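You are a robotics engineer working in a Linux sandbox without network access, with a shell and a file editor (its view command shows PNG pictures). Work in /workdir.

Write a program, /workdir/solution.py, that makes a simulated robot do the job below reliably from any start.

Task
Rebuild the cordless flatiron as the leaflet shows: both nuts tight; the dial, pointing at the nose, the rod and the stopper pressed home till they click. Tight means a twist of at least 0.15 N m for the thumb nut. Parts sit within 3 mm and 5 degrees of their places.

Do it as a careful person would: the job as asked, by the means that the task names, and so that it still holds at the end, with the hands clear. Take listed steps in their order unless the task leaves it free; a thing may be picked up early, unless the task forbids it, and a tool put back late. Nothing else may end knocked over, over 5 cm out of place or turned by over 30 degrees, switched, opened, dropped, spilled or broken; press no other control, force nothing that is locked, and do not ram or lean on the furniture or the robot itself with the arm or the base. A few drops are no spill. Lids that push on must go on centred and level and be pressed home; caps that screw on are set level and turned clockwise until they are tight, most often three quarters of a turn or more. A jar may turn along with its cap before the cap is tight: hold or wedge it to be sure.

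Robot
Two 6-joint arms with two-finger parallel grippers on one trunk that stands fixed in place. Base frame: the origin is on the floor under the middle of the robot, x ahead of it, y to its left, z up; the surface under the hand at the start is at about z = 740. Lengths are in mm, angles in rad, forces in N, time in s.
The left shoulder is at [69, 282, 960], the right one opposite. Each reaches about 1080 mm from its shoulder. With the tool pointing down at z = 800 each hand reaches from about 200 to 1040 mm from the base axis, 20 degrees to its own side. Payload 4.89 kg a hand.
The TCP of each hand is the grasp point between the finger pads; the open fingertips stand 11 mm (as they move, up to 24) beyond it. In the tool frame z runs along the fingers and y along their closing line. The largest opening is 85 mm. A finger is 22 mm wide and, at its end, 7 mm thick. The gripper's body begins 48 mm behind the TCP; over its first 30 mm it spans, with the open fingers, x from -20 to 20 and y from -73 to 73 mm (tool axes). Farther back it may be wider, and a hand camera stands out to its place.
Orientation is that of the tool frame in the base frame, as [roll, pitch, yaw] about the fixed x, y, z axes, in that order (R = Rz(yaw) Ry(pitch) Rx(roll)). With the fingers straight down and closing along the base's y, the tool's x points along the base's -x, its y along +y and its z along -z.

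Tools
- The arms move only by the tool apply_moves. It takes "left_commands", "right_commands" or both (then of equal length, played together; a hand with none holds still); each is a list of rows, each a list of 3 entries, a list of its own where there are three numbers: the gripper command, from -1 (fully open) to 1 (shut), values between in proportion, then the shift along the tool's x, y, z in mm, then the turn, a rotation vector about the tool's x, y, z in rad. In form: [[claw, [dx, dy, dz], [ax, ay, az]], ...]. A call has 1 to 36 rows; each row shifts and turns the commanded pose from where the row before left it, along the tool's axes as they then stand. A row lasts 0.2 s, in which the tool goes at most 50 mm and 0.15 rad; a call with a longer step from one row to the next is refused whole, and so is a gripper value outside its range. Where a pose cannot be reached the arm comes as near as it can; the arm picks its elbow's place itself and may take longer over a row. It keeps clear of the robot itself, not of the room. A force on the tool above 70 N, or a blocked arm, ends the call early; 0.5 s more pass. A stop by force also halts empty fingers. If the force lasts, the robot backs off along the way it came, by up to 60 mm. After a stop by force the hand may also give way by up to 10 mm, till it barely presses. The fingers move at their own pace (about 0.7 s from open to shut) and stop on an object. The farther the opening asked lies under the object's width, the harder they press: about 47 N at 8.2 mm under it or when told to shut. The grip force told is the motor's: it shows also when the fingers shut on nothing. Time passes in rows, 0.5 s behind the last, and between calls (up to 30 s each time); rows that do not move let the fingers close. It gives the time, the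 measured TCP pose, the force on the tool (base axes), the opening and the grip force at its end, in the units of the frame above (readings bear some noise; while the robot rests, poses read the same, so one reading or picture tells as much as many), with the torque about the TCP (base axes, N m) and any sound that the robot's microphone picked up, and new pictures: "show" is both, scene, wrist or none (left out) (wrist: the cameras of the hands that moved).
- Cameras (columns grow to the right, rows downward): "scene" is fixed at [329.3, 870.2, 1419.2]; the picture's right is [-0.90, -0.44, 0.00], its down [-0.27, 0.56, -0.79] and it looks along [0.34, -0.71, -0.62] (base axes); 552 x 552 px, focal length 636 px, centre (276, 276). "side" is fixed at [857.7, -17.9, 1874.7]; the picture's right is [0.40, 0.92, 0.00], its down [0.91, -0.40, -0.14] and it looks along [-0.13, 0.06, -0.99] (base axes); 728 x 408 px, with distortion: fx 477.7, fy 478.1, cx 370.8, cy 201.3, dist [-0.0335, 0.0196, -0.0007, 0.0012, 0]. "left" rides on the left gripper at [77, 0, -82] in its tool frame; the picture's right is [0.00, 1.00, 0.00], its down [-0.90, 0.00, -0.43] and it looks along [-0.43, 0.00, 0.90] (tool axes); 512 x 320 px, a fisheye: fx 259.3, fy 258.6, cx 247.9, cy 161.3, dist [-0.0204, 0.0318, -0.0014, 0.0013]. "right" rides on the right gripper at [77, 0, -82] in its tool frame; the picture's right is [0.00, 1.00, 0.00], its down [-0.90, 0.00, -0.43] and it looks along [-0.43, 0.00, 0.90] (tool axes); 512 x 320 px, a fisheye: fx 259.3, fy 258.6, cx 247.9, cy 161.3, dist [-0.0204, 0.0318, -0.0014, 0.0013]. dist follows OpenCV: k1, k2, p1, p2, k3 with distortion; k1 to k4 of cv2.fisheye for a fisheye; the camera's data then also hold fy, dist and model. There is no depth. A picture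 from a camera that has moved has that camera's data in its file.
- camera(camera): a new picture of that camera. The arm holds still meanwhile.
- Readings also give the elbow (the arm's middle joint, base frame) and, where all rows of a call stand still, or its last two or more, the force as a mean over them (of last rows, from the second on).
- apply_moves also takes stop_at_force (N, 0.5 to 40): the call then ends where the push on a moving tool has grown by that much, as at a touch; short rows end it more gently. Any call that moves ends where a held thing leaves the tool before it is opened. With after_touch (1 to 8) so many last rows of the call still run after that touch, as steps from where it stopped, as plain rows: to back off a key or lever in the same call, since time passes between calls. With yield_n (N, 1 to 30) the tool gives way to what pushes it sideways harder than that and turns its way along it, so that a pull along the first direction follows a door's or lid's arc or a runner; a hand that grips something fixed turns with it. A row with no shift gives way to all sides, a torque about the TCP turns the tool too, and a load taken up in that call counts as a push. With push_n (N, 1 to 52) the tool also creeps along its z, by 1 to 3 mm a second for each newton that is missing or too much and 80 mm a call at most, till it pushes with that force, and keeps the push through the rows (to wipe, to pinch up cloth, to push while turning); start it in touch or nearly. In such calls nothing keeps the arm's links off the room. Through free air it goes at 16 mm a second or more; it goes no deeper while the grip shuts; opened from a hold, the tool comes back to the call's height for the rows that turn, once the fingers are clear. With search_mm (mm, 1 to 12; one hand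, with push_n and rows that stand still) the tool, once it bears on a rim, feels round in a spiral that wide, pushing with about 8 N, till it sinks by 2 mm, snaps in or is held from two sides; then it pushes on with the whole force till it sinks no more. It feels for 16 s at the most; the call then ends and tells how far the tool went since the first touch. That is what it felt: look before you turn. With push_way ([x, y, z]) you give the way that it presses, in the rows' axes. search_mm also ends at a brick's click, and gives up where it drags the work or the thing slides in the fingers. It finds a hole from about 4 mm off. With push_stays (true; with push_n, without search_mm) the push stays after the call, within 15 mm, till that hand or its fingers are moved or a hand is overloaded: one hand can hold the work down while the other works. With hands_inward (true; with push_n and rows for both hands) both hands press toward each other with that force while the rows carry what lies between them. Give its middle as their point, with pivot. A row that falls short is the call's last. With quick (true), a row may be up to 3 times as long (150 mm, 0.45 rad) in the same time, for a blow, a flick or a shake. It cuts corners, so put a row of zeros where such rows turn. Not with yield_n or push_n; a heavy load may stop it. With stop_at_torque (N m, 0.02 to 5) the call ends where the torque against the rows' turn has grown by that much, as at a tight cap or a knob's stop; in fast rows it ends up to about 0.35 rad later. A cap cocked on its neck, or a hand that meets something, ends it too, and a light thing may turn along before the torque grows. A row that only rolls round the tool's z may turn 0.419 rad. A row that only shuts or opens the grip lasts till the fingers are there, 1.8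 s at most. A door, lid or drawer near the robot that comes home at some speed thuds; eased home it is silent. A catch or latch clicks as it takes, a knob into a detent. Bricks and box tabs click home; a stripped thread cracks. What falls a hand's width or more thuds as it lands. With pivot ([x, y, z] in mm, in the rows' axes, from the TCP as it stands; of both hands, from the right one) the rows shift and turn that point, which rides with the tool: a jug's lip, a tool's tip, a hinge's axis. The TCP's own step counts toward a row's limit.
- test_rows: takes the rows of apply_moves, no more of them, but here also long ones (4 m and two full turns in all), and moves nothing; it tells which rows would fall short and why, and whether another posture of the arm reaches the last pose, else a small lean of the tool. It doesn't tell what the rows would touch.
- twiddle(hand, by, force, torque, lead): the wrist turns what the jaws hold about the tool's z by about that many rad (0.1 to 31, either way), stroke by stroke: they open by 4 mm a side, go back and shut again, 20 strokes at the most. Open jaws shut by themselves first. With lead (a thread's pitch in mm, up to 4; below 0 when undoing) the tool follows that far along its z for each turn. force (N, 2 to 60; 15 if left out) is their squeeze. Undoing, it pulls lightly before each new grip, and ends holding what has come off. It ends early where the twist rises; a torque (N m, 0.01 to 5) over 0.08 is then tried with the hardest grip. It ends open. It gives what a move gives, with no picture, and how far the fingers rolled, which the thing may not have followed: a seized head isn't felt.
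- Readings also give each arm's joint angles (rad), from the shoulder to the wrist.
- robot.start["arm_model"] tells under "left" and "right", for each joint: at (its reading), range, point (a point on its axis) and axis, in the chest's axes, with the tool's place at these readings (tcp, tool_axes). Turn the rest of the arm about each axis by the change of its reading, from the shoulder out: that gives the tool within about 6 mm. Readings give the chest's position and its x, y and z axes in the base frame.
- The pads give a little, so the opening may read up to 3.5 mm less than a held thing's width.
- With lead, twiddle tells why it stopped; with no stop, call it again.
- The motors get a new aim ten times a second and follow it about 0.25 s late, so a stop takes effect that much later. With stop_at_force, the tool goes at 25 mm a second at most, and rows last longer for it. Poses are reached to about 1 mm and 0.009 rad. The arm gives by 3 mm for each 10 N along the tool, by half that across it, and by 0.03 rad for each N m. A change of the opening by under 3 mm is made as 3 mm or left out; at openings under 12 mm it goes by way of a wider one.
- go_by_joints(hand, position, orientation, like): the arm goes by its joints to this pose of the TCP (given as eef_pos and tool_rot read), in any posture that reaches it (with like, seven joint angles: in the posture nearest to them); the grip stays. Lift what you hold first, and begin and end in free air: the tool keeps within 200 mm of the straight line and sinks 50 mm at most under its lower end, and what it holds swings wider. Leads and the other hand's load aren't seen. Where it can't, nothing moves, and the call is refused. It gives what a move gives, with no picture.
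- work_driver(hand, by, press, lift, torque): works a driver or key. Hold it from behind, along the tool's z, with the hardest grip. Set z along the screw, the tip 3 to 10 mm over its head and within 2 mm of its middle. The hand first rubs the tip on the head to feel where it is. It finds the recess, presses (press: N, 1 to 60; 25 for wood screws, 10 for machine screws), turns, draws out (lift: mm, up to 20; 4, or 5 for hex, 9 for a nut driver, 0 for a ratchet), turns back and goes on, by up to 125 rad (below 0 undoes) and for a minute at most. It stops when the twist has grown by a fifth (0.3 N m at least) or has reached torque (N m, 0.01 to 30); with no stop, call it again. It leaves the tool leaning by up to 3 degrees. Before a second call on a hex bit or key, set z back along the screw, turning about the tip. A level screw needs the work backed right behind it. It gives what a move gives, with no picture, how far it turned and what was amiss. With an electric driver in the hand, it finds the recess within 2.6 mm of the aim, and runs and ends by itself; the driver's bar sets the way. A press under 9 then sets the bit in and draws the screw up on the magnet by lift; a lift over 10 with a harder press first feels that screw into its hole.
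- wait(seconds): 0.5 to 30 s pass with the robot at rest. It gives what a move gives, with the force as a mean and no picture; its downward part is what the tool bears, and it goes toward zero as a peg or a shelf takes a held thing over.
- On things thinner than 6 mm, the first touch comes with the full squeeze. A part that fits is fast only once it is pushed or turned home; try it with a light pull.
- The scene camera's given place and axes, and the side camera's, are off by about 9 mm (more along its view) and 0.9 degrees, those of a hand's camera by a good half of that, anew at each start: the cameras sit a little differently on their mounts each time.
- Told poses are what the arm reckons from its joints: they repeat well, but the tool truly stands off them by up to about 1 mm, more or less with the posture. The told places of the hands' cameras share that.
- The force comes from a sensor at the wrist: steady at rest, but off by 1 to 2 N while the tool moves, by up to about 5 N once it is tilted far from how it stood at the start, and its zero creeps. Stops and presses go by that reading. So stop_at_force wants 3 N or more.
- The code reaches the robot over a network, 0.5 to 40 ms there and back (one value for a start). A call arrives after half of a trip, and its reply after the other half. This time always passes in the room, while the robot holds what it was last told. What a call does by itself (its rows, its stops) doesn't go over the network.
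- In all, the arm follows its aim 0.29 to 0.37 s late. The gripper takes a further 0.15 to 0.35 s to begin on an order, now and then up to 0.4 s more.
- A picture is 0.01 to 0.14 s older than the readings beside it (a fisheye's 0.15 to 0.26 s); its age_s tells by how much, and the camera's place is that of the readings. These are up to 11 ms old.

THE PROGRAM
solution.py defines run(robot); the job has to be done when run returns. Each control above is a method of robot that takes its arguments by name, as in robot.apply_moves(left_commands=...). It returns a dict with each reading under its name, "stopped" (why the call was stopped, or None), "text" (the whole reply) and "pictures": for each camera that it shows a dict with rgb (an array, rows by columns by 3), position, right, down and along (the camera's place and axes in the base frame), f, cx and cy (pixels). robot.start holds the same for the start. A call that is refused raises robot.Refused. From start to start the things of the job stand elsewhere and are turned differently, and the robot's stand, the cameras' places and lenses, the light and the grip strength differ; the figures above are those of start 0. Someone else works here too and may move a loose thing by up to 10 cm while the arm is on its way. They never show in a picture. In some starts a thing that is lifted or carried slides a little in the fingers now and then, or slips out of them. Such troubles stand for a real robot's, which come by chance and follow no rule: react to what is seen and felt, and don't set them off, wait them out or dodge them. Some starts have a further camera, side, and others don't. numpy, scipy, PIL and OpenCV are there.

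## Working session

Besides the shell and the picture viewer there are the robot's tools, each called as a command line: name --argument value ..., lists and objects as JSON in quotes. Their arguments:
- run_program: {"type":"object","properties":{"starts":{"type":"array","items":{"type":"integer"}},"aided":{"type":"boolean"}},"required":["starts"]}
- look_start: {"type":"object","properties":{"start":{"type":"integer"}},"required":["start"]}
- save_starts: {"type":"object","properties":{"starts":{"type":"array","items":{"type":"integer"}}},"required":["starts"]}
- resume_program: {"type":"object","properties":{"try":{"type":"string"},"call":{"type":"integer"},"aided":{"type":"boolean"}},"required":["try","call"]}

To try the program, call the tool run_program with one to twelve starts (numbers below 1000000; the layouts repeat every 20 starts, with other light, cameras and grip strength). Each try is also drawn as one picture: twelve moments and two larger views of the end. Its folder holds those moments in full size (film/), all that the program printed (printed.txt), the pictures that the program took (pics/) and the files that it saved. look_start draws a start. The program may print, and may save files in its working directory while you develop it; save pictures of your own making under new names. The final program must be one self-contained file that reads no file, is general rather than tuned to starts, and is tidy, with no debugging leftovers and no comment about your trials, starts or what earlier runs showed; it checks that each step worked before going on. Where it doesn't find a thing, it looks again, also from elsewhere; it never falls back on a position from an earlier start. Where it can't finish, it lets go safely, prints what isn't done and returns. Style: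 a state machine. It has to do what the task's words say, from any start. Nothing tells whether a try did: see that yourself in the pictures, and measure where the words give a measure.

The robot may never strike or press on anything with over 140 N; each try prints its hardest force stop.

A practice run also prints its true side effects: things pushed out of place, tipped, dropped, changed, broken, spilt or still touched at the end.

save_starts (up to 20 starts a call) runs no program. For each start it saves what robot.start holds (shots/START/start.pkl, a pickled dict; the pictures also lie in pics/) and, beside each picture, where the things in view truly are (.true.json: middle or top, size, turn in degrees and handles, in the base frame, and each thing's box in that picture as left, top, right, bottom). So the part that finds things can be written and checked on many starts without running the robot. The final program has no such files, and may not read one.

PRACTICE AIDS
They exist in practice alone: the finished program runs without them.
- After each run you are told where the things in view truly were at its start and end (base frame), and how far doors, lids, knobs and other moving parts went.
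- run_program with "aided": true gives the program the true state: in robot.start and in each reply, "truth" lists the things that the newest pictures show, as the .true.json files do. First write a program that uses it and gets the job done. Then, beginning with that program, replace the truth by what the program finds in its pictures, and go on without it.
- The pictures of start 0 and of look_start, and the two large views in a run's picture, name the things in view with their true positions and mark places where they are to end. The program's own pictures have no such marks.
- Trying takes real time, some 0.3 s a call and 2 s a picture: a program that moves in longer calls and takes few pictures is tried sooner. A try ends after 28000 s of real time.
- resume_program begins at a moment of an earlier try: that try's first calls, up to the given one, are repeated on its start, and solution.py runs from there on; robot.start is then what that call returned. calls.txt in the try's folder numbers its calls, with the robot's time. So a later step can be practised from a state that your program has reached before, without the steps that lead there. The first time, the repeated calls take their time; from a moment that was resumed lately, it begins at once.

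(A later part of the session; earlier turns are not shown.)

run_program --starts '[202,210,214,215,216,217,218,219,101,111,104,109]' --aided true

```text
start 202: the program ran to its end; ended at 1122 s after 514 calls; force stops 0; side effects: none; picture: runs/010_start202/film.png
truly, at the start (base frame, mm): soleplate middle [589.0, -43.0, 795.0], turned -173.0 degrees; steam gasket middle [529.0, -492.0, 751.0], turned 54.0 degrees; iron skirt middle [639.0, 218.0, 759.0], turned 13.0 degrees; water tank middle [548.0, 315.0, 773.0], turned 13.0 degrees; heel block middle [575.0, 446.0, 767.0], turned 76.0 degrees; iron handle middle [730.0, -339.0, 754.0], turned -78.0 degrees; thermostat dial middle [566.0, -284.0, 752.0], turned -165.0 degrees; thumb nut middle [579.0, -329.0, 754.0], turned 15.0 degrees; thumb nut middle [671.0, -429.0, 754.0], turned -72.0 degrees; anti-scale rod middle [556.0, -488.0, 756.0], turned 70.0 degrees; filler stopper middle [503.0, -408.0, 755.0], turned -77.0 degrees; housing tray middle [626.0, 267.0, 745.0], turned -77.0 degrees; fittings tray middle [632.0, -360.0, 753.0], turned -78.0 degrees; leaflet middle [885.0, -44.0, 873.0], turned -90.0 degrees
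truly, at the end (base frame, mm): soleplate middle [592.0, -18.0, 795.0], turned -3.0 degrees; steam gasket middle [572.0, -17.0, 755.0], turned 84.0 degrees; iron skirt middle [593.0, -18.0, 763.0], turned -3.0 degrees; water tank middle [542.0, -15.0, 797.0], turned -3.0 degrees; heel block middle [691.0, -23.0, 797.0], turned -2.0 degrees; iron handle middle [618.0, -19.0, 833.0], turned -2.0 degrees; thermostat dial middle [631.0, -20.0, 777.0], turned -2.0 degrees; thumb nut middle [691.0, -23.0, 849.0], turned -70.0 degrees; thumb nut middle [544.0, -16.0, 849.0], turned -79.0 degrees; anti-scale rod middle [573.0, -17.0, 831.0], turned -177.0 degrees; filler stopper middle [513.0, -14.0, 801.0], turned 168.0 degrees; fittings tray middle [632.0, -360.0, 753.0], turned -78.0 degrees; housing tray middle [626.0, 267.0, 745.0], turned -77.0 degrees; pink napkin middle [355.0, 681.0, 760.0], its own corners [[352.0, 669.0, 740.0], [341.0, 628.0, 741.0], [415.0, 624.0, 741.0], [378.0, 756.0, 741.0]], 20% lying open; yellow napkin middle [545.0, 638.0, 754.0], its own corners [[605.0, 729.0, 752.0], [556.0, 674.0, 741.0], [474.0, 528.0, 742.0], [518.0, 703.0, 741.0]], 29% lying open
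The iron is rebuilt: both nuts are tight; the dial, the stopper and the rod have clicked.

start 210: the program ran to its end; ended at 1095 s after 494 calls; force stops 0; side effects: none; picture: runs/010_start210/film.png
truly, at the start (base frame, mm): soleplate middle [625.0, -21.0, 795.0], turned -4.0 degrees; steam gasket middle [580.0, -358.0, 751.0], turned -70.0 degrees; iron skirt middle [683.0, 260.0, 759.0], turned -15.0 degrees; water tank middle [728.0, 533.0, 767.0], turned -132.0 degrees; heel block middle [753.0, 366.0, 773.0], turned -65.0 degrees; iron handle middle [764.0, -313.0, 754.0], turned -84.0 degrees; thermostat dial middle [593.0, -290.0, 752.0], turned 68.0 degrees; thumb nut middle [535.0, -236.0, 754.0], turned 10.0 degrees; thumb nut middle [686.0, -266.0, 754.0], turned -168.0 degrees; anti-scale rod middle [643.0, -434.0, 754.0], turned 134.0 degrees; filler stopper middle [544.0, -433.0, 755.0], turned -61.0 degrees; fittings tray middle [665.0, -322.0, 753.0], turned -84.0 degrees; housing tray middle [695.0, 309.0, 745.0], turned -105.0 degrees
truly, at the end (base frame, mm): soleplate middle [602.0, -1.0, 795.0], turned 0.0 degrees; steam gasket middle [582.0, 0.0, 755.0], turned 15.0 degrees; iron skirt middle [603.0, -1.0, 763.0], turned 0.0 degrees; water tank middle [552.0, 0.0, 797.0], turned 0.0 degrees; heel block middle [701.0, -1.0, 797.0], turned 179.0 degrees; iron handle middle [628.0, 0.0, 833.0], turned 0.0 degrees; thermostat dial middle [641.0, 0.0, 777.0], turned 0.0 degrees; thumb nut middle [554.0, -1.0, 849.0], turned -14.0 degrees; thumb nut middle [701.0, 0.0, 849.0], turned 98.0 degrees; anti-scale rod middle [583.0, -1.0, 831.0], turned 170.0 degrees; filler stopper middle [522.0, 0.0, 801.0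], turned -172.0 degrees; fittings tray middle [665.0, -322.0, 753.0], turned -84.0 degrees; housing tray middle [695.0, 309.0, 745.0], turned -105.0 degrees
The iron is rebuilt: both nuts are tight; the dial, the stopper and the rod have clicked.

start 214: the program ran to its end; ended at 495 s after 308 calls; force stops 0; side effects: none; picture: runs/010_start214/film.png
truly, at the start (base frame, mm): soleplate middle [739.0, -56.0, 795.0], turned -24.0 degrees; steam gasket middle [666.0, -399.0, 751.0], turned 80.0 degrees; iron skirt middle [750.0, 207.0, 759.0], turned 10.0 degrees; water tank middle [746.0, 347.0, 773.0], turned 5.0 degrees; heel block middle [810.0, 474.0, 767.0], turned 128.0 degrees; iron handle middle [885.0, -327.0, 754.0], turned -75.0 degrees; thermostat dial middle [742.0, -297.0, 752.0], turned -75.0 degrees; thumb nut middle [737.0, -385.0, 754.0], turned 14.0 degrees; thumb nut middle [824.0, -363.0, 754.0], turned -103.0 degrees; anti-scale rod middle [800.0, -462.0, 756.0], turned 146.0 degrees; filler stopper middle [690.0, -463.0, 755.0], turned 20.0 degrees; housing tray middle [741.0, 256.0, 745.0], turned -80.0 degrees; fittings tray middle [788.0, -352.0, 753.0], turned -75.0 degrees
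truly, at the end (base frame, mm): soleplate middle [601.0, -35.0, 795.0], turned -6.0 degrees; steam gasket middle [580.0, -33.0, 755.0], turned 81.0 degrees; iron skirt middle [465.0, 220.0, 758.0], turned 0.0 degrees; water tank middle [746.0, 347.0, 773.0], turned 5.0 degrees; heel block middle [810.0, 474.0, 767.0], turned 128.0 degrees; iron handle middle [885.0, -327.0, 754.0], turned -75.0 degrees; thermostat dial middle [742.0, -297.0, 752.0], turned -75.0 degrees; thumb nut middle [737.0, -385.0, 754.0], turned 14.0 degrees; thumb nut middle [824.0, -363.0, 754.0], turned -103.0 degrees; anti-scale rod middle [800.0, -462.0, 756.0], turned 130.0 degrees; filler stopper middle [690.0, -463.0, 755.0], turned 20.0 degrees
Not done: skirt, dial, heel block, tank, handle, front nut, rear nut, stopper, rod (the skirt has slid in the fingers).

start 215: the program ran to its end; ended at 1216 s after 568 calls; force stops 0; side effects: none; picture: runs/010_start215/film.png
truly, at the start (base frame, mm): soleplate middle [758.0, 6.0, 795.0], turned 106.0 degrees; steam gasket middle [670.0, -344.0, 751.0], turned 31.0 degrees; iron skirt middle [794.0, 261.0, 759.0], turned 12.0 degrees; water tank middle [705.0, 360.0, 773.0], turned 12.0 degrees; heel block middle [697.0, 452.0, 767.0], turned 132.0 degrees; iron handle middle [879.0, -289.0, 754.0], turned -78.0 degrees; thermostat dial middle [712.0, -255.0, 752.0], turned 15.0 degrees; thumb nut middle [774.0, -215.0, 754.0], turned -67.0 degrees; thumb nut middle [815.0, -303.0, 754.0], turned -78.0 degrees; anti-scale rod middle [770.0, -317.0, 754.0], turned 7.0 degrees; filler stopper middle [678.0, -439.0, 755.0], turned -106.0 degrees; housing tray middle [783.0, 310.0, 745.0], turned -78.0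 degrees; fittings tray middle [781.0, -310.0, 753.0], turned -78.0 degrees
truly, at the end (base frame, mm): soleplate middle [601.0, 3.0, 795.0], turned 0.0 degrees; steam gasket middle [581.0, 3.0, 755.0], turned 166.0 degrees; iron skirt middle [602.0, 3.0, 763.0], turned 0.0 degrees; water tank middle [550.0, 3.0, 797.0], turned 0.0 degrees; heel block middle [701.0, 3.0, 797.0], turned -180.0 degrees; iron handle middle [627.0, 3.0, 833.0], turned 0.0 degrees; thermostat dial middle [640.0, 3.0, 777.0], turned 0.0 degrees; thumb nut middle [700.0, 3.0, 849.0], turned -156.0 degrees; thumb nut middle [553.0, 3.0, 849.0], turned -106.0 degrees; anti-scale rod middle [581.0, 3.0, 831.0], turned 171.0 degrees; filler stopper middle [521.0, 3.0, 801.0], turned 169.0 degrees
The iron is rebuilt: both nuts are tight; the dial, the stopper and the rod have clicked.

start 216: the program ran to its end; ended at 1243 s after 572 calls; force stops 0; side effects: none; picture: runs/010_start216/film.png
truly, at the start (base frame, mm): soleplate middle [756.0, 102.0, 795.0], turned -2.0 degrees; steam gasket middle [710.0, -285.0, 751.0], turned -58.0 degrees; iron skirt middle [839.0, 319.0, 759.0], turned 13.0 degrees; water tank middle [748.0, 416.0, 773.0], turned 13.0 degrees; heel block middle [845.0, 441.0, 773.0], turned 77.0 degrees; iron handle middle [931.0, -229.0, 754.0], turned -81.0 degrees; thermostat dial middle [792.0, -185.0, 752.0], turned -81.0 degrees; thumb nut middle [828.0, -264.0, 754.0], turned -70.0 degrees; thumb nut middle [830.0, -145.0, 754.0], turned -120.0 degrees; anti-scale rod middle [773.0, -256.0, 754.0], turned -46.0 degrees; filler stopper middle [761.0, -291.0, 755.0], turned 36.0 degrees; housing tray middle [827.0, 367.0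, 745.0], turned -77.0 degrees
truly, at the end (base frame, mm): soleplate middle [602.0, -1.0, 795.0], turned -1.0 degrees; steam gasket middle [582.0, -1.0, 755.0], turned -22.0 degrees; iron skirt middle [603.0, -1.0, 763.0], turned -1.0 degrees; water tank middle [552.0, 0.0, 797.0], turned 0.0 degrees; heel block middle [701.0, -2.0, 797.0], turned -1.0 degrees; iron handle middle [628.0, -2.0, 833.0], turned -1.0 degrees; thermostat dial middle [641.0, -2.0, 777.0], turned -1.0 degrees; thumb nut middle [701.0, -2.0, 849.0], turned 167.0 degrees; thumb nut middle [554.0, 0.0, 849.0], turned -98.0 degrees; anti-scale rod middle [583.0, -1.0, 831.0], turned 170.0 degrees; filler stopper middle [522.0, 0.0, 801.0], turned -171.0 degrees
The iron is rebuilt: both nuts are tight; the dial, the stopper and the rod have clicked.

start 217: the program ran to its end; ended at 1035 s after 474 calls; force stops 0; side effects: none; picture: runs/010_start217/film.png
truly, at the start (base frame, mm): soleplate middle [645.0, 42.0, 795.0], turned 133.0 degrees; steam gasket middle [566.0, -232.0, 751.0], turned -83.0 degrees; iron skirt middle [714.0, 311.0, 759.0], turned 12.0 degrees; water tank middle [625.0, 410.0, 773.0], turned 12.0 degrees; heel block middle [572.0, 493.0, 767.0], turned -132.0 degrees; iron handle middle [774.0, -276.0, 754.0], turned -83.0 degrees; thermostat dial middle [637.0, -228.0, 752.0], turned -83.0 degrees; thumb nut middle [596.0, -293.0, 754.0], turned 34.0 degrees; thumb nut middle [628.0, -317.0, 754.0], turned -136.0 degrees; anti-scale rod middle [705.0, -347.0, 754.0], turned -38.0 degrees; filler stopper middle [588.0, -321.0, 755.0], turned 87.0 degrees; fittings tray middle [675.0, -288.0, 753.0], turned -83.0 degrees;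 housing tray middle [703.0, 360.0, 745.0], turned -78.0 degrees
truly, at the end (base frame, mm): soleplate middle [602.0, 2.0, 795.0], turned 2.0 degrees; steam gasket middle [583.0, 1.0, 755.0], turned -71.0 degrees; iron skirt middle [604.0, 2.0, 763.0], turned 1.0 degrees; water tank middle [552.0, 0.0, 797.0], turned 2.0 degrees; heel block middle [702.0, 5.0, 797.0], turned -178.0 degrees; iron handle middle [629.0, 2.0, 833.0], turned 1.0 degrees; thermostat dial middle [641.0, 3.0, 777.0], turned 2.0 degrees; thumb nut middle [555.0, 0.0, 849.0], turned 98.0 degrees; thumb nut middle [701.0, 4.0, 849.0], turned 155.0 degrees; anti-scale rod middle [583.0, 1.0, 831.0], turned -171.0 degrees; filler stopper middle [523.0, -1.0, 801.0], turned -22.0 degrees; fittings tray middle [675.0, -288.0, 753.0], turned -83.0 degrees; housing tray middle [703.0, 360.0, 745.0], turned -78.0 degrees
The iron is rebuilt: both nuts are tight; the dial, the stopper and the rod have clicked.

start 218: the program ran to its end; ended at 1251 s after 593 calls; force stops 0; side effects: none; picture: runs/010_start218/film.png
truly, at the start (base frame, mm): soleplate middle [599.0, -39.0, 795.0], turned 70.0 degrees; steam gasket middle [497.0, -382.0, 751.0], turned -57.0 degrees; iron skirt middle [644.0, 211.0, 759.0], turned 12.0 degrees; water tank middle [555.0, 310.0, 773.0], turned 12.0 degrees; heel block middle [554.0, 395.0, 767.0], turned -69.0 degrees; iron handle middle [730.0, -339.0, 754.0], turned -78.0 degrees; thermostat dial middle [582.0, -352.0, 752.0], turned -3.0 degrees; thumb nut middle [587.0, -268.0, 754.0], turned -97.0 degrees; thumb nut middle [637.0, -463.0, 754.0], turned -180.0 degrees; anti-scale rod middle [676.0, -390.0, 754.0], turned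 67.0 degrees; filler stopper middle [516.0, -469.0, 755.0], turned -62.0 degrees; housing tray middle [633.0, 260.0, 745.0], turned -78.0 degrees; fittings tray middle [632.0, -360.0, 753.0], turned -78.0 degrees
truly, at the end (base frame, mm): soleplate middle [587.0, -21.0, 795.0], turned -3.0 degrees; steam gasket middle [567.0, -20.0, 755.0], turned 86.0 degrees; iron skirt middle [588.0, -21.0, 763.0], turned -3.0 degrees; water tank middle [537.0, -19.0, 797.0], turned -4.0 degrees; heel block middle [686.0, -26.0, 797.0], turned 177.0 degrees; iron handle middle [613.0, -22.0, 833.0], turned -2.0 degrees; thermostat dial middle [626.0, -23.0, 777.0], turned -3.0 degrees; thumb nut middle [539.0, -19.0, 849.0], turned -139.0 degrees; thumb nut middle [686.0, -26.0, 849.0], turned 133.0 degrees; anti-scale rod middle [567.0, -20.0, 831.0], turned -157.0 degrees; filler stopper middle [507.0, -17.0, 801.0], turned -65.0 degrees; fittings tray middle [633.0, -364.0, 753.0], turned -78.0 degrees; housing tray middle [633.0, 260.0, 745.0], turned -78.0 degrees; pink napkin middle [355.0, 681.0, 760.0], its own corners [[352.0, 669.0, 740.0], [341.0, 628.0, 741.0], [415.0, 624.0, 741.0], [378.0, 756.0, 741.0]], 20% lying open; yellow napkin middle [545.0, 638.0, 754.0], its own corners [[605.0, 729.0, 752.0], [556.0, 674.0, 741.0], [474.0, 528.0, 742.0], [518.0, 703.0, 741.0]], 29% lying open
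The iron is rebuilt: both nuts are tight; the dial, the stopper and the rod have clicked.

start 219: the program ran to its end; ended at 1157 s after 543 calls; force stops 0; side effects: none; picture: runs/010_start219/film.png
truly, at the start (base frame, mm): soleplate middle [735.0, 40.0, 795.0], turned -95.0 degrees; steam gasket middle [591.0, -390.0, 751.0], turned 136.0 degrees; iron skirt middle [725.0, 318.0, 759.0], turned 8.0 degrees; water tank middle [643.0, 422.0, 773.0], turned 8.0 degrees; heel block middle [782.0, 442.0, 773.0], turned -82.0 degrees; iron handle middle [802.0, -237.0, 754.0], turned -78.0 degrees; thermostat dial middle [648.0, -202.0, 752.0], turned -91.0 degrees; thumb nut middle [700.0, -165.0, 754.0], turned 77.0 degrees; thumb nut middle [656.0, -128.0, 748.0], turned -14.0 degrees; anti-scale rod middle [675.0, -353.0, 754.0], turned 72.0 degrees; filler stopper middle [630.0, -273.0, 755.0], turned 133.0 degrees; fittings tray middle [704.0, -258.0, 753.0], turned -78.0 degrees; housing tray middle [717.0, 367.0, 745.0], turned -82.0 degrees
truly, at the end (base frame, mm): soleplate middle [600.0, 6.0, 795.0], turned -2.0 degrees; steam gasket middle [580.0, 7.0, 755.0], turned 151.0 degrees; iron skirt middle [601.0, 6.0, 763.0], turned -2.0 degrees; water tank middle [550.0, 8.0, 797.0], turned -2.0 degrees; heel block middle [699.0, 3.0, 797.0], turned 178.0 degrees; iron handle middle [626.0, 6.0, 833.0], turned -2.0 degrees; thermostat dial middle [639.0, 5.0, 777.0], turned -1.0 degrees; thumb nut middle [552.0, 8.0, 849.0], turned 47.0 degrees; thumb nut middle [699.0, 3.0, 849.0], turned -108.0 degrees; anti-scale rod middle [580.0, 7.0, 831.0], turned 169.0 degrees; filler stopper middle [520.0, 9.0, 801.0],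 turned 168.0 degrees
The iron is rebuilt: both nuts are tight; the dial, the stopper and the rod have clicked.

start 101: the program ran to its end; ended at 459 s after 275 calls; force stops 0; side effects: none; picture: runs/010_start101/film.png
truly, at the start (base frame, mm): soleplate middle [727.0, 29.0, 795.0], turned 12.0 degrees; steam gasket middle [541.0, -274.0, 750.0], turned -68.0 degrees; iron skirt middle [725.0, 261.0, 759.0], turned 22.0 degrees; water tank middle [621.0, 343.0, 773.0], turned 22.0 degrees; heel block middle [732.0, 482.0, 767.0], turned -1.0 degrees; iron handle middle [835.0, -313.0, 754.0], turned -78.0 degrees; thermostat dial middle [679.0, -273.0, 752.0], turned 159.0 degrees; thumb nut middle [771.0, -410.0, 754.0], turned -167.0 degrees; thumb nut middle [679.0, -380.0, 754.0], turned -62.0 degrees; anti-scale rod middle [750.0, -376.0, 754.0], turned -51.0 degrees; filler stopper middle [624.0, -422.0, 755.0], turned -81.0 degrees; housing tray middle [706.0, 307.0, 745.0], turned -68.0 degrees; fittings tray middle [737.0, -332.0, 753.0], turned -78.0 degrees
truly, at the end (base frame, mm): soleplate middle [600.0, -1.0, 795.0], turned 0.0 degrees; steam gasket middle [119.0, -114.0, 56.0], turned 133.0 degrees; iron skirt middle [725.0, 261.0, 759.0], turned 22.0 degrees; water tank middle [621.0, 343.0, 773.0], turned 22.0 degrees; heel block middle [732.0, 482.0, 767.0], turned -1.0 degrees; iron handle middle [835.0, -313.0, 754.0], turned -78.0 degrees; thermostat dial middle [679.0, -273.0, 752.0], turned 159.0 degrees; thumb nut middle [771.0, -410.0, 754.0], turned -167.0 degrees; thumb nut middle [679.0, -380.0, 754.0], turned -62.0 degrees; anti-scale rod middle [750.0, -376.0, 754.0], turned -51.0 degrees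; filler stopper middle [624.0, -422.0, 755.0], turned -81.0 degrees; housing tray middle [706.0, 307.0, 745.0], turned -68.0 degrees
Not done: gasket, skirt, dial, heel block, tank, handle, front nut, rear nut, stopper, rod (the gasket is nowhere to be seen).

start 111: the program ran to its end; ended at 1003 s after 446 calls; force stops 0; side effects: none; picture: runs/010_start111/film.png
truly, at the start (base frame, mm): soleplate middle [646.0, 52.0, 795.0], turned -23.0 degrees; steam gasket middle [576.0, -297.0, 751.0], turned -104.0 degrees; iron skirt middle [646.0, 310.0, 759.0], turned 15.0 degrees; water tank middle [553.0, 405.0, 773.0], turned 15.0 degrees; heel block middle [689.0, 440.0, 773.0], turned -75.0 degrees; iron handle middle [780.0, -239.0, 754.0], turned -78.0 degrees; thermostat dial middle [629.0, -239.0, 752.0], turned -152.0 degrees; thumb nut middle [708.0, -363.0, 754.0], turned -123.0 degrees; thumb nut middle [642.0, -126.0, 748.0], turned 98.0 degrees; anti-scale rod middle [674.0, -292.0, 754.0], turned -51.0 degrees; filler stopper middle [545.0, -428.0, 749.0], turned 33.0 degrees; fittings tray middle [682.0, -260.0, 753.0], turned -78.0 degrees; housing tray middle [633.0, 358.0, 745.0], turned -75.0 degrees
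truly, at the end (base frame, mm): soleplate middle [600.0, 9.0, 795.0], turned 0.0 degrees; steam gasket middle [580.0, 9.0, 755.0], turned -57.0 degrees; iron skirt middle [601.0, 9.0, 763.0], turned -1.0 degrees; water tank middle [550.0, 10.0, 797.0], turned -1.0 degrees; heel block middle [699.0, 8.0, 797.0], turned 179.0 degrees; iron handle middle [626.0, 9.0, 833.0], turned 0.0 degrees; thermostat dial middle [639.0, 9.0, 777.0], turned 1.0 degrees; thumb nut middle [552.0, 9.0, 849.0], turned -141.0 degrees; thumb nut middle [699.0, 9.0, 849.0], turned 87.0 degrees; anti-scale rod middle [674.0, -292.0, 754.0], turned -49.0 degrees; filler stopper middle [547.0, -427.0, 749.0], turned 32.0 degrees; housing tray middle [633.0, 358.0, 745.0], turned -75.0 degrees; fittings tray middle [682.0, -260.0, 753.0], turned -78.0 degrees
Not done: stopper, rod (the fingers cannot get at the stopper).

start 104: the program ran to its end; ended at 1286 s after 666 calls; force stops 0; side effects: none; picture: runs/010_start104/film.png
truly, at the start (base frame, mm): soleplate middle [712.0, 104.0, 795.0], turned 12.0 degrees; steam gasket middle [635.0, -391.0, 745.0], turned 92.0 degrees; iron skirt middle [732.0, 311.0, 759.0], turned 7.0 degrees; water tank middle [652.0, 418.0, 773.0], turned 7.0 degrees; heel block middle [729.0, 452.0, 773.0], turned -28.0 degrees; iron handle middle [884.0, -237.0, 754.0], turned -78.0 degrees; thermostat dial middle [765.0, -254.0, 752.0], turned -92.0 degrees; thumb nut middle [728.0, -127.0, 748.0], turned -149.0 degrees; thumb nut middle [796.0, -158.0, 754.0], turned 164.0 degrees; anti-scale rod middle [828.0, -285.0, 754.0], turned -121.0 degrees; filler stopper middle [664.0, -336.0, 757.0], turned -120.0 degrees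; housing tray middle [725.0, 361.0, 745.0], turned -83.0 degrees
truly, at the end (base frame, mm): soleplate middle [601.0, 0.0, 795.0], turned 0.0 degrees; steam gasket middle [581.0, 0.0, 755.0], turned 90.0 degrees; iron skirt middle [602.0, 0.0, 763.0], turned 1.0 degrees; water tank middle [550.0, 0.0, 797.0], turned 0.0 degrees; heel block middle [700.0, 2.0, 797.0], turned -180.0 degrees; iron handle middle [627.0, 1.0, 833.0], turned 1.0 degrees; thermostat dial middle [640.0, 1.0, 777.0], turned 0.0 degrees; thumb nut middle [700.0, 1.0, 849.0], turned -170.0 degrees; thumb nut middle [553.0, 0.0, 849.0], turned 128.0 degrees; anti-scale rod middle [581.0, 0.0, 831.0], turned 169.0 degrees; filler stopper middle [521.0, 0.0, 801.0], turned -85.0 degrees
The iron is rebuilt: both nuts are tight; the dial, the stopper and the rod have clicked.

start 109: the program ran to its end; ended at 1115 s after 486 calls; force stops 0; side effects: none; picture: runs/010_start109/film.png
truly, at the start (base frame, mm): soleplate middle [653.0, 18.0, 795.0], turned 145.0 degrees; steam gasket middle [561.0, -358.0, 751.0], turned 170.0 degrees; iron skirt middle [694.0, 261.0, 759.0], turned 12.0 degrees; water tank middle [729.0, 406.0, 773.0], turned -168.0 degrees; heel block middle [567.0, 455.0, 767.0], turned 12.0 degrees; iron handle middle [776.0, -311.0, 754.0], turned -78.0 degrees; thermostat dial middle [623.0, -267.0, 752.0], turned 5.0 degrees; thumb nut middle [678.0, -316.0, 754.0], turned -109.0 degrees; thumb nut middle [631.0, -338.0, 754.0], turned -174.0 degrees; anti-scale rod middle [710.0, -435.0, 756.0], turned 94.0 degrees; filler stopper middle [580.0, -387.0, 755.0], turned -156.0 degrees; housing tray middle [683.0, 310.0, 745.0],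 turned -78.0 degrees; fittings tray middle [678.0, -332.0, 753.0], turned -78.0 degrees; leaflet middle [926.0, 0.0, 873.0], turned -90.0 degrees
truly, at the end (base frame, mm): soleplate middle [600.0, 2.0, 795.0], turned 4.0 degrees; steam gasket middle [581.0, 1.0, 755.0], turned 173.0 degrees; iron skirt middle [602.0, 2.0, 763.0], turned 3.0 degrees; water tank middle [550.0, -1.0, 797.0], turned 4.0 degrees; heel block middle [699.0, 8.0, 797.0], turned 3.0 degrees; iron handle middle [626.0, 3.0, 833.0], turned 4.0 degrees; thermostat dial middle [639.0, 4.0, 777.0], turned 5.0 degrees; thumb nut middle [699.0, 8.0, 849.0], turned 146.0 degrees; thumb nut middle [552.0, -1.0, 849.0], turned 163.0 degrees; anti-scale rod middle [711.0, -436.0, 756.0], turned 166.0 degrees; filler stopper middle [581.0, -386.0, 755.0], turned 159.0 degrees; fittings tray middle [679.0, -333.0, 753.0], turned -78.0 degrees; housing tray middle [683.0, 310.0, 745.0], turned -78.0 degrees
Not done: stopper, rod (the fingers cannot get at the stopper).
```

```bash
cd /workdir/dev; wc -l src/*; export OMP_NUM_THREADS=1 OPENBLAS_NUM_THREADS=1; python sm.py 10 14 | cut -c1-220 | head -150
```

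```text
  238 src/10_geometry.py
  168 src/20_models.py
  127 src/25_parts.py
  359 src/30_vision.py
   79 src/35_finding.py
  191 src/40_arm.py
  207 src/50_room.py
  116 src/60_planning.py
  499 src/70_job.py
 1984 total
== start101 [274] t=454 cpu=47 FINISH gasket l twiddle 
   [73] GRIP gasket r: stage -45
   [97] MOUNT gasket r: the gasket has slid in the fingers
   [118] MOUNT gasket r: heard: thud | stoppe
   [118] MOUNT gasket r: the right arm stopped on its way: the held thing left the tool
   [123] RECOVER gasket r: heard: thud
   [126] CHECK gasket r: the gasket does not show on the iron
   [131] FIND gasket r: (missing)
   [131] SEARCH gasket r: the gasket is nowhere to be seen
   [200] CHECK gasket l: the gasket does not show on the iron
   [204] FIND gasket l: (missing)
   [204] SEARCH gasket l: the gasket is nowhere to be seen
== start104 [664] t=1282 cpu=67 FINISH  r twiddle 17.8 15.7 4.55T 17.9 15.7 5.11T
   [121] MOUNT skirt l: the skirt has slid in the fingers
   [244] MOUNT heel block l: the heel block has slid in the fingers
   [271] MOUNT heel block l: the left arm stopped on its way: the held thing left the tool
   [277] FIND heel block l: (missing)
   [330] MOUNT tank l: the tank has slid in the fingers
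   [461] GRIP rear nut r: stage 0
   [540] GRIP stopper r: stage -135
   [557] GRIP stopper r: stage -90
   [557] GRIP stopper r: the stopper did not come up
   [570] FIND stopper r: (missing)
   [588] MOUNT stopper r: search [-0.1, -0.5, -5.5]
== start109 [484] t=1108 cpu=71 FINISH stopper r twiddle 17.9 15.7 4.46T 17.9 15.7 5.07T
   [74] GRIP gasket r: the gasket did not come up
   [84] FIND gasket r: (missing)
   [163] MOUNT dial r: search [1.0, -0.8, -4.8]
   [406] GRIP stopper r: the fingers cannot get at the stopper
   [410] GRIP stopper r: the fingers cannot get at the stopper
   [415] GRIP stopper r: the fingers cannot get at the stopper
   [419] GRIP stopper r: stage -45
   [419] GRIP stopper r: the fingers did not close on the stopper
   [435] GRIP stopper r: the fingers cannot get at the stopper
   [440] GRIP stopper r: the fingers cannot get at the stopper
   [444] GRIP stopper r: the fingers cannot get at the stopper
   [449] GRIP stopper r: the fingers cannot get at the stopper
   [449] FIND stopper r: (missing)
   [461] GRIP stopper r: stage -90
== start111 [445] t=999 cpu=60 FINISH stopper r twiddle 17.8 15.7 4.60T 17.9 15.7 4.52T
   [143] MOUNT dial r: search [-0.6, 0.3, -5.2]
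   [379] GRIP stopper r: stage -90
   [379] GRIP stopper r: the stopper did not come up
   [392] FIND stopper r: (missing)
   [400] GRIP stopper r: the fingers cannot get at the stopper
   [404] GRIP stopper r: the fingers cannot get at the stopper
   [409] GRIP stopper r: the fingers cannot get at the stopper
   [413] GRIP stopper r: the fingers cannot get at the stopper
   [418] GRIP stopper r: the fingers cannot get at the stopper
   [422] GRIP stopper r: the fingers cannot get at the stopper
   [427] GRIP stopper r: the fingers cannot get at the stopper
   [431] GRIP stopper r: the fingers cannot get at the stopper
   [436] GRIP stopper r: the fingers cannot get at the stopper
   [440] GRIP stopper r: the fingers cannot get at the stopper
== start202 [512] t=1118 cpu=50 FINISH  r twiddle 17.8 15.7 4.50T 17.9 15.7 4.86T
   [145] MOUNT dial r: search [0.2, 3.0, -4.9]
   [390] GRIP stopper r: stage -90
   [453] GRIP rod r: stage -90
== start210 [492] t=1091 cpu=49 FINISH  r twiddle 17.8 15.7 4.39T 17.9 15.7 5.30T
   [376] GRIP stopper r: stage -90
   [435] GRIP rod r: stage -84
== start214 [307] t=493 cpu=59 FINISH skirt l twiddle 
   [118] MOUNT skirt l: the skirt has slid in the fingers
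   [130] GRIP skirt l: stage 0
   [147] GRIP skirt l: stage 0
   [164] GRIP skirt l: stage 0
   [184] GRIP skirt l: stage 0
   [203] GRIP skirt l: stage 0
   [223] GRIP skirt l: stage 0
   [240] GRIP skirt l: stage 0
   [258] GRIP skirt l: stage 0
   [275] GRIP skirt l: stage 0
   [294] GRIP skirt l: stage 0
== start215 [566] t=1212 cpu=59 FINISH  r twiddle 17.8 15.7 4.8T 17.9 15.7 4.66T
   [83] MOUNT gasket r: the right arm stopped on its way: the held thing left the tool
   [91] CHECK gasket r: the gasket does not show on the iron
   [95] FIND gasket r: (missing)
   [104] GRIP gasket l: stage -45
   [262] MOUNT tank l: the tank has slid in the fingers
   [446] GRIP stopper r: stage -90
   [476] MOUNT stopper r: search [-0.4, -0.4, -6.3]
   [512] GRIP rod r: stage -90
== start216 [570] t=1238 cpu=68 FINISH  r twiddle 17.8 15.7 4.38T 17.9 15.7 5.06T
   [285] MOUNT front nut r: heard: thud | stoppe
   [285] MOUNT front nut r: the right arm stopped on its way: the held thing left the tool
   [291] FIND front nut r: (missing)
   [299] GRIP front nut r: stage 0
   [319] GRIP front nut r: stage -135
   [339] GRIP front nut r: stage -45
   [468] GRIP stopper r: stage -40
   [495] MOUNT stopper r: search [-0.8, -0.4, -5.8]
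== start217 [472] t=1031 cpu=48 FINISH  r twiddle 17.8 15.7 4.43T 17.9 15.7 5.32T
   [399] MOUNT stopper r: search [-0.3, -0.5, -5.5]
== start218 [591] t=1246 cpu=58 FINISH  r twiddle 17.8 15.7 4.69T 17.9 15.7 4.93T
   [86] MOUNT gasket r: the right arm stopped on its way: the held thing left the tool
   [92] FIND gasket r: (missing)
   [107] MOUNT gasket r: the gasket has slid in the fingers
   [128] MOUNT gasket r: the gasket has slid in the fingers
   [147] MOUNT gasket r: search [-0.9, -0.6, -18.5]
   [177] MOUNT gasket r: search [0.0, -0.7, -0.1]
   [204] GRIP skirt l: the skirt has moved
   [491] GRIP stopper r: stage -90
== start219 [541] t=1152 cpu=52 FINISH  r twiddle 17.8 15.7 4.38T 17.9 15.7 5.21T
   [345] MOUNT rear nut r: the rear nut has slid in the fingers
   [422] MOUNT stopper r: the stopper has slid in the fingers
   [482] GRIP rod r: stage -90
```

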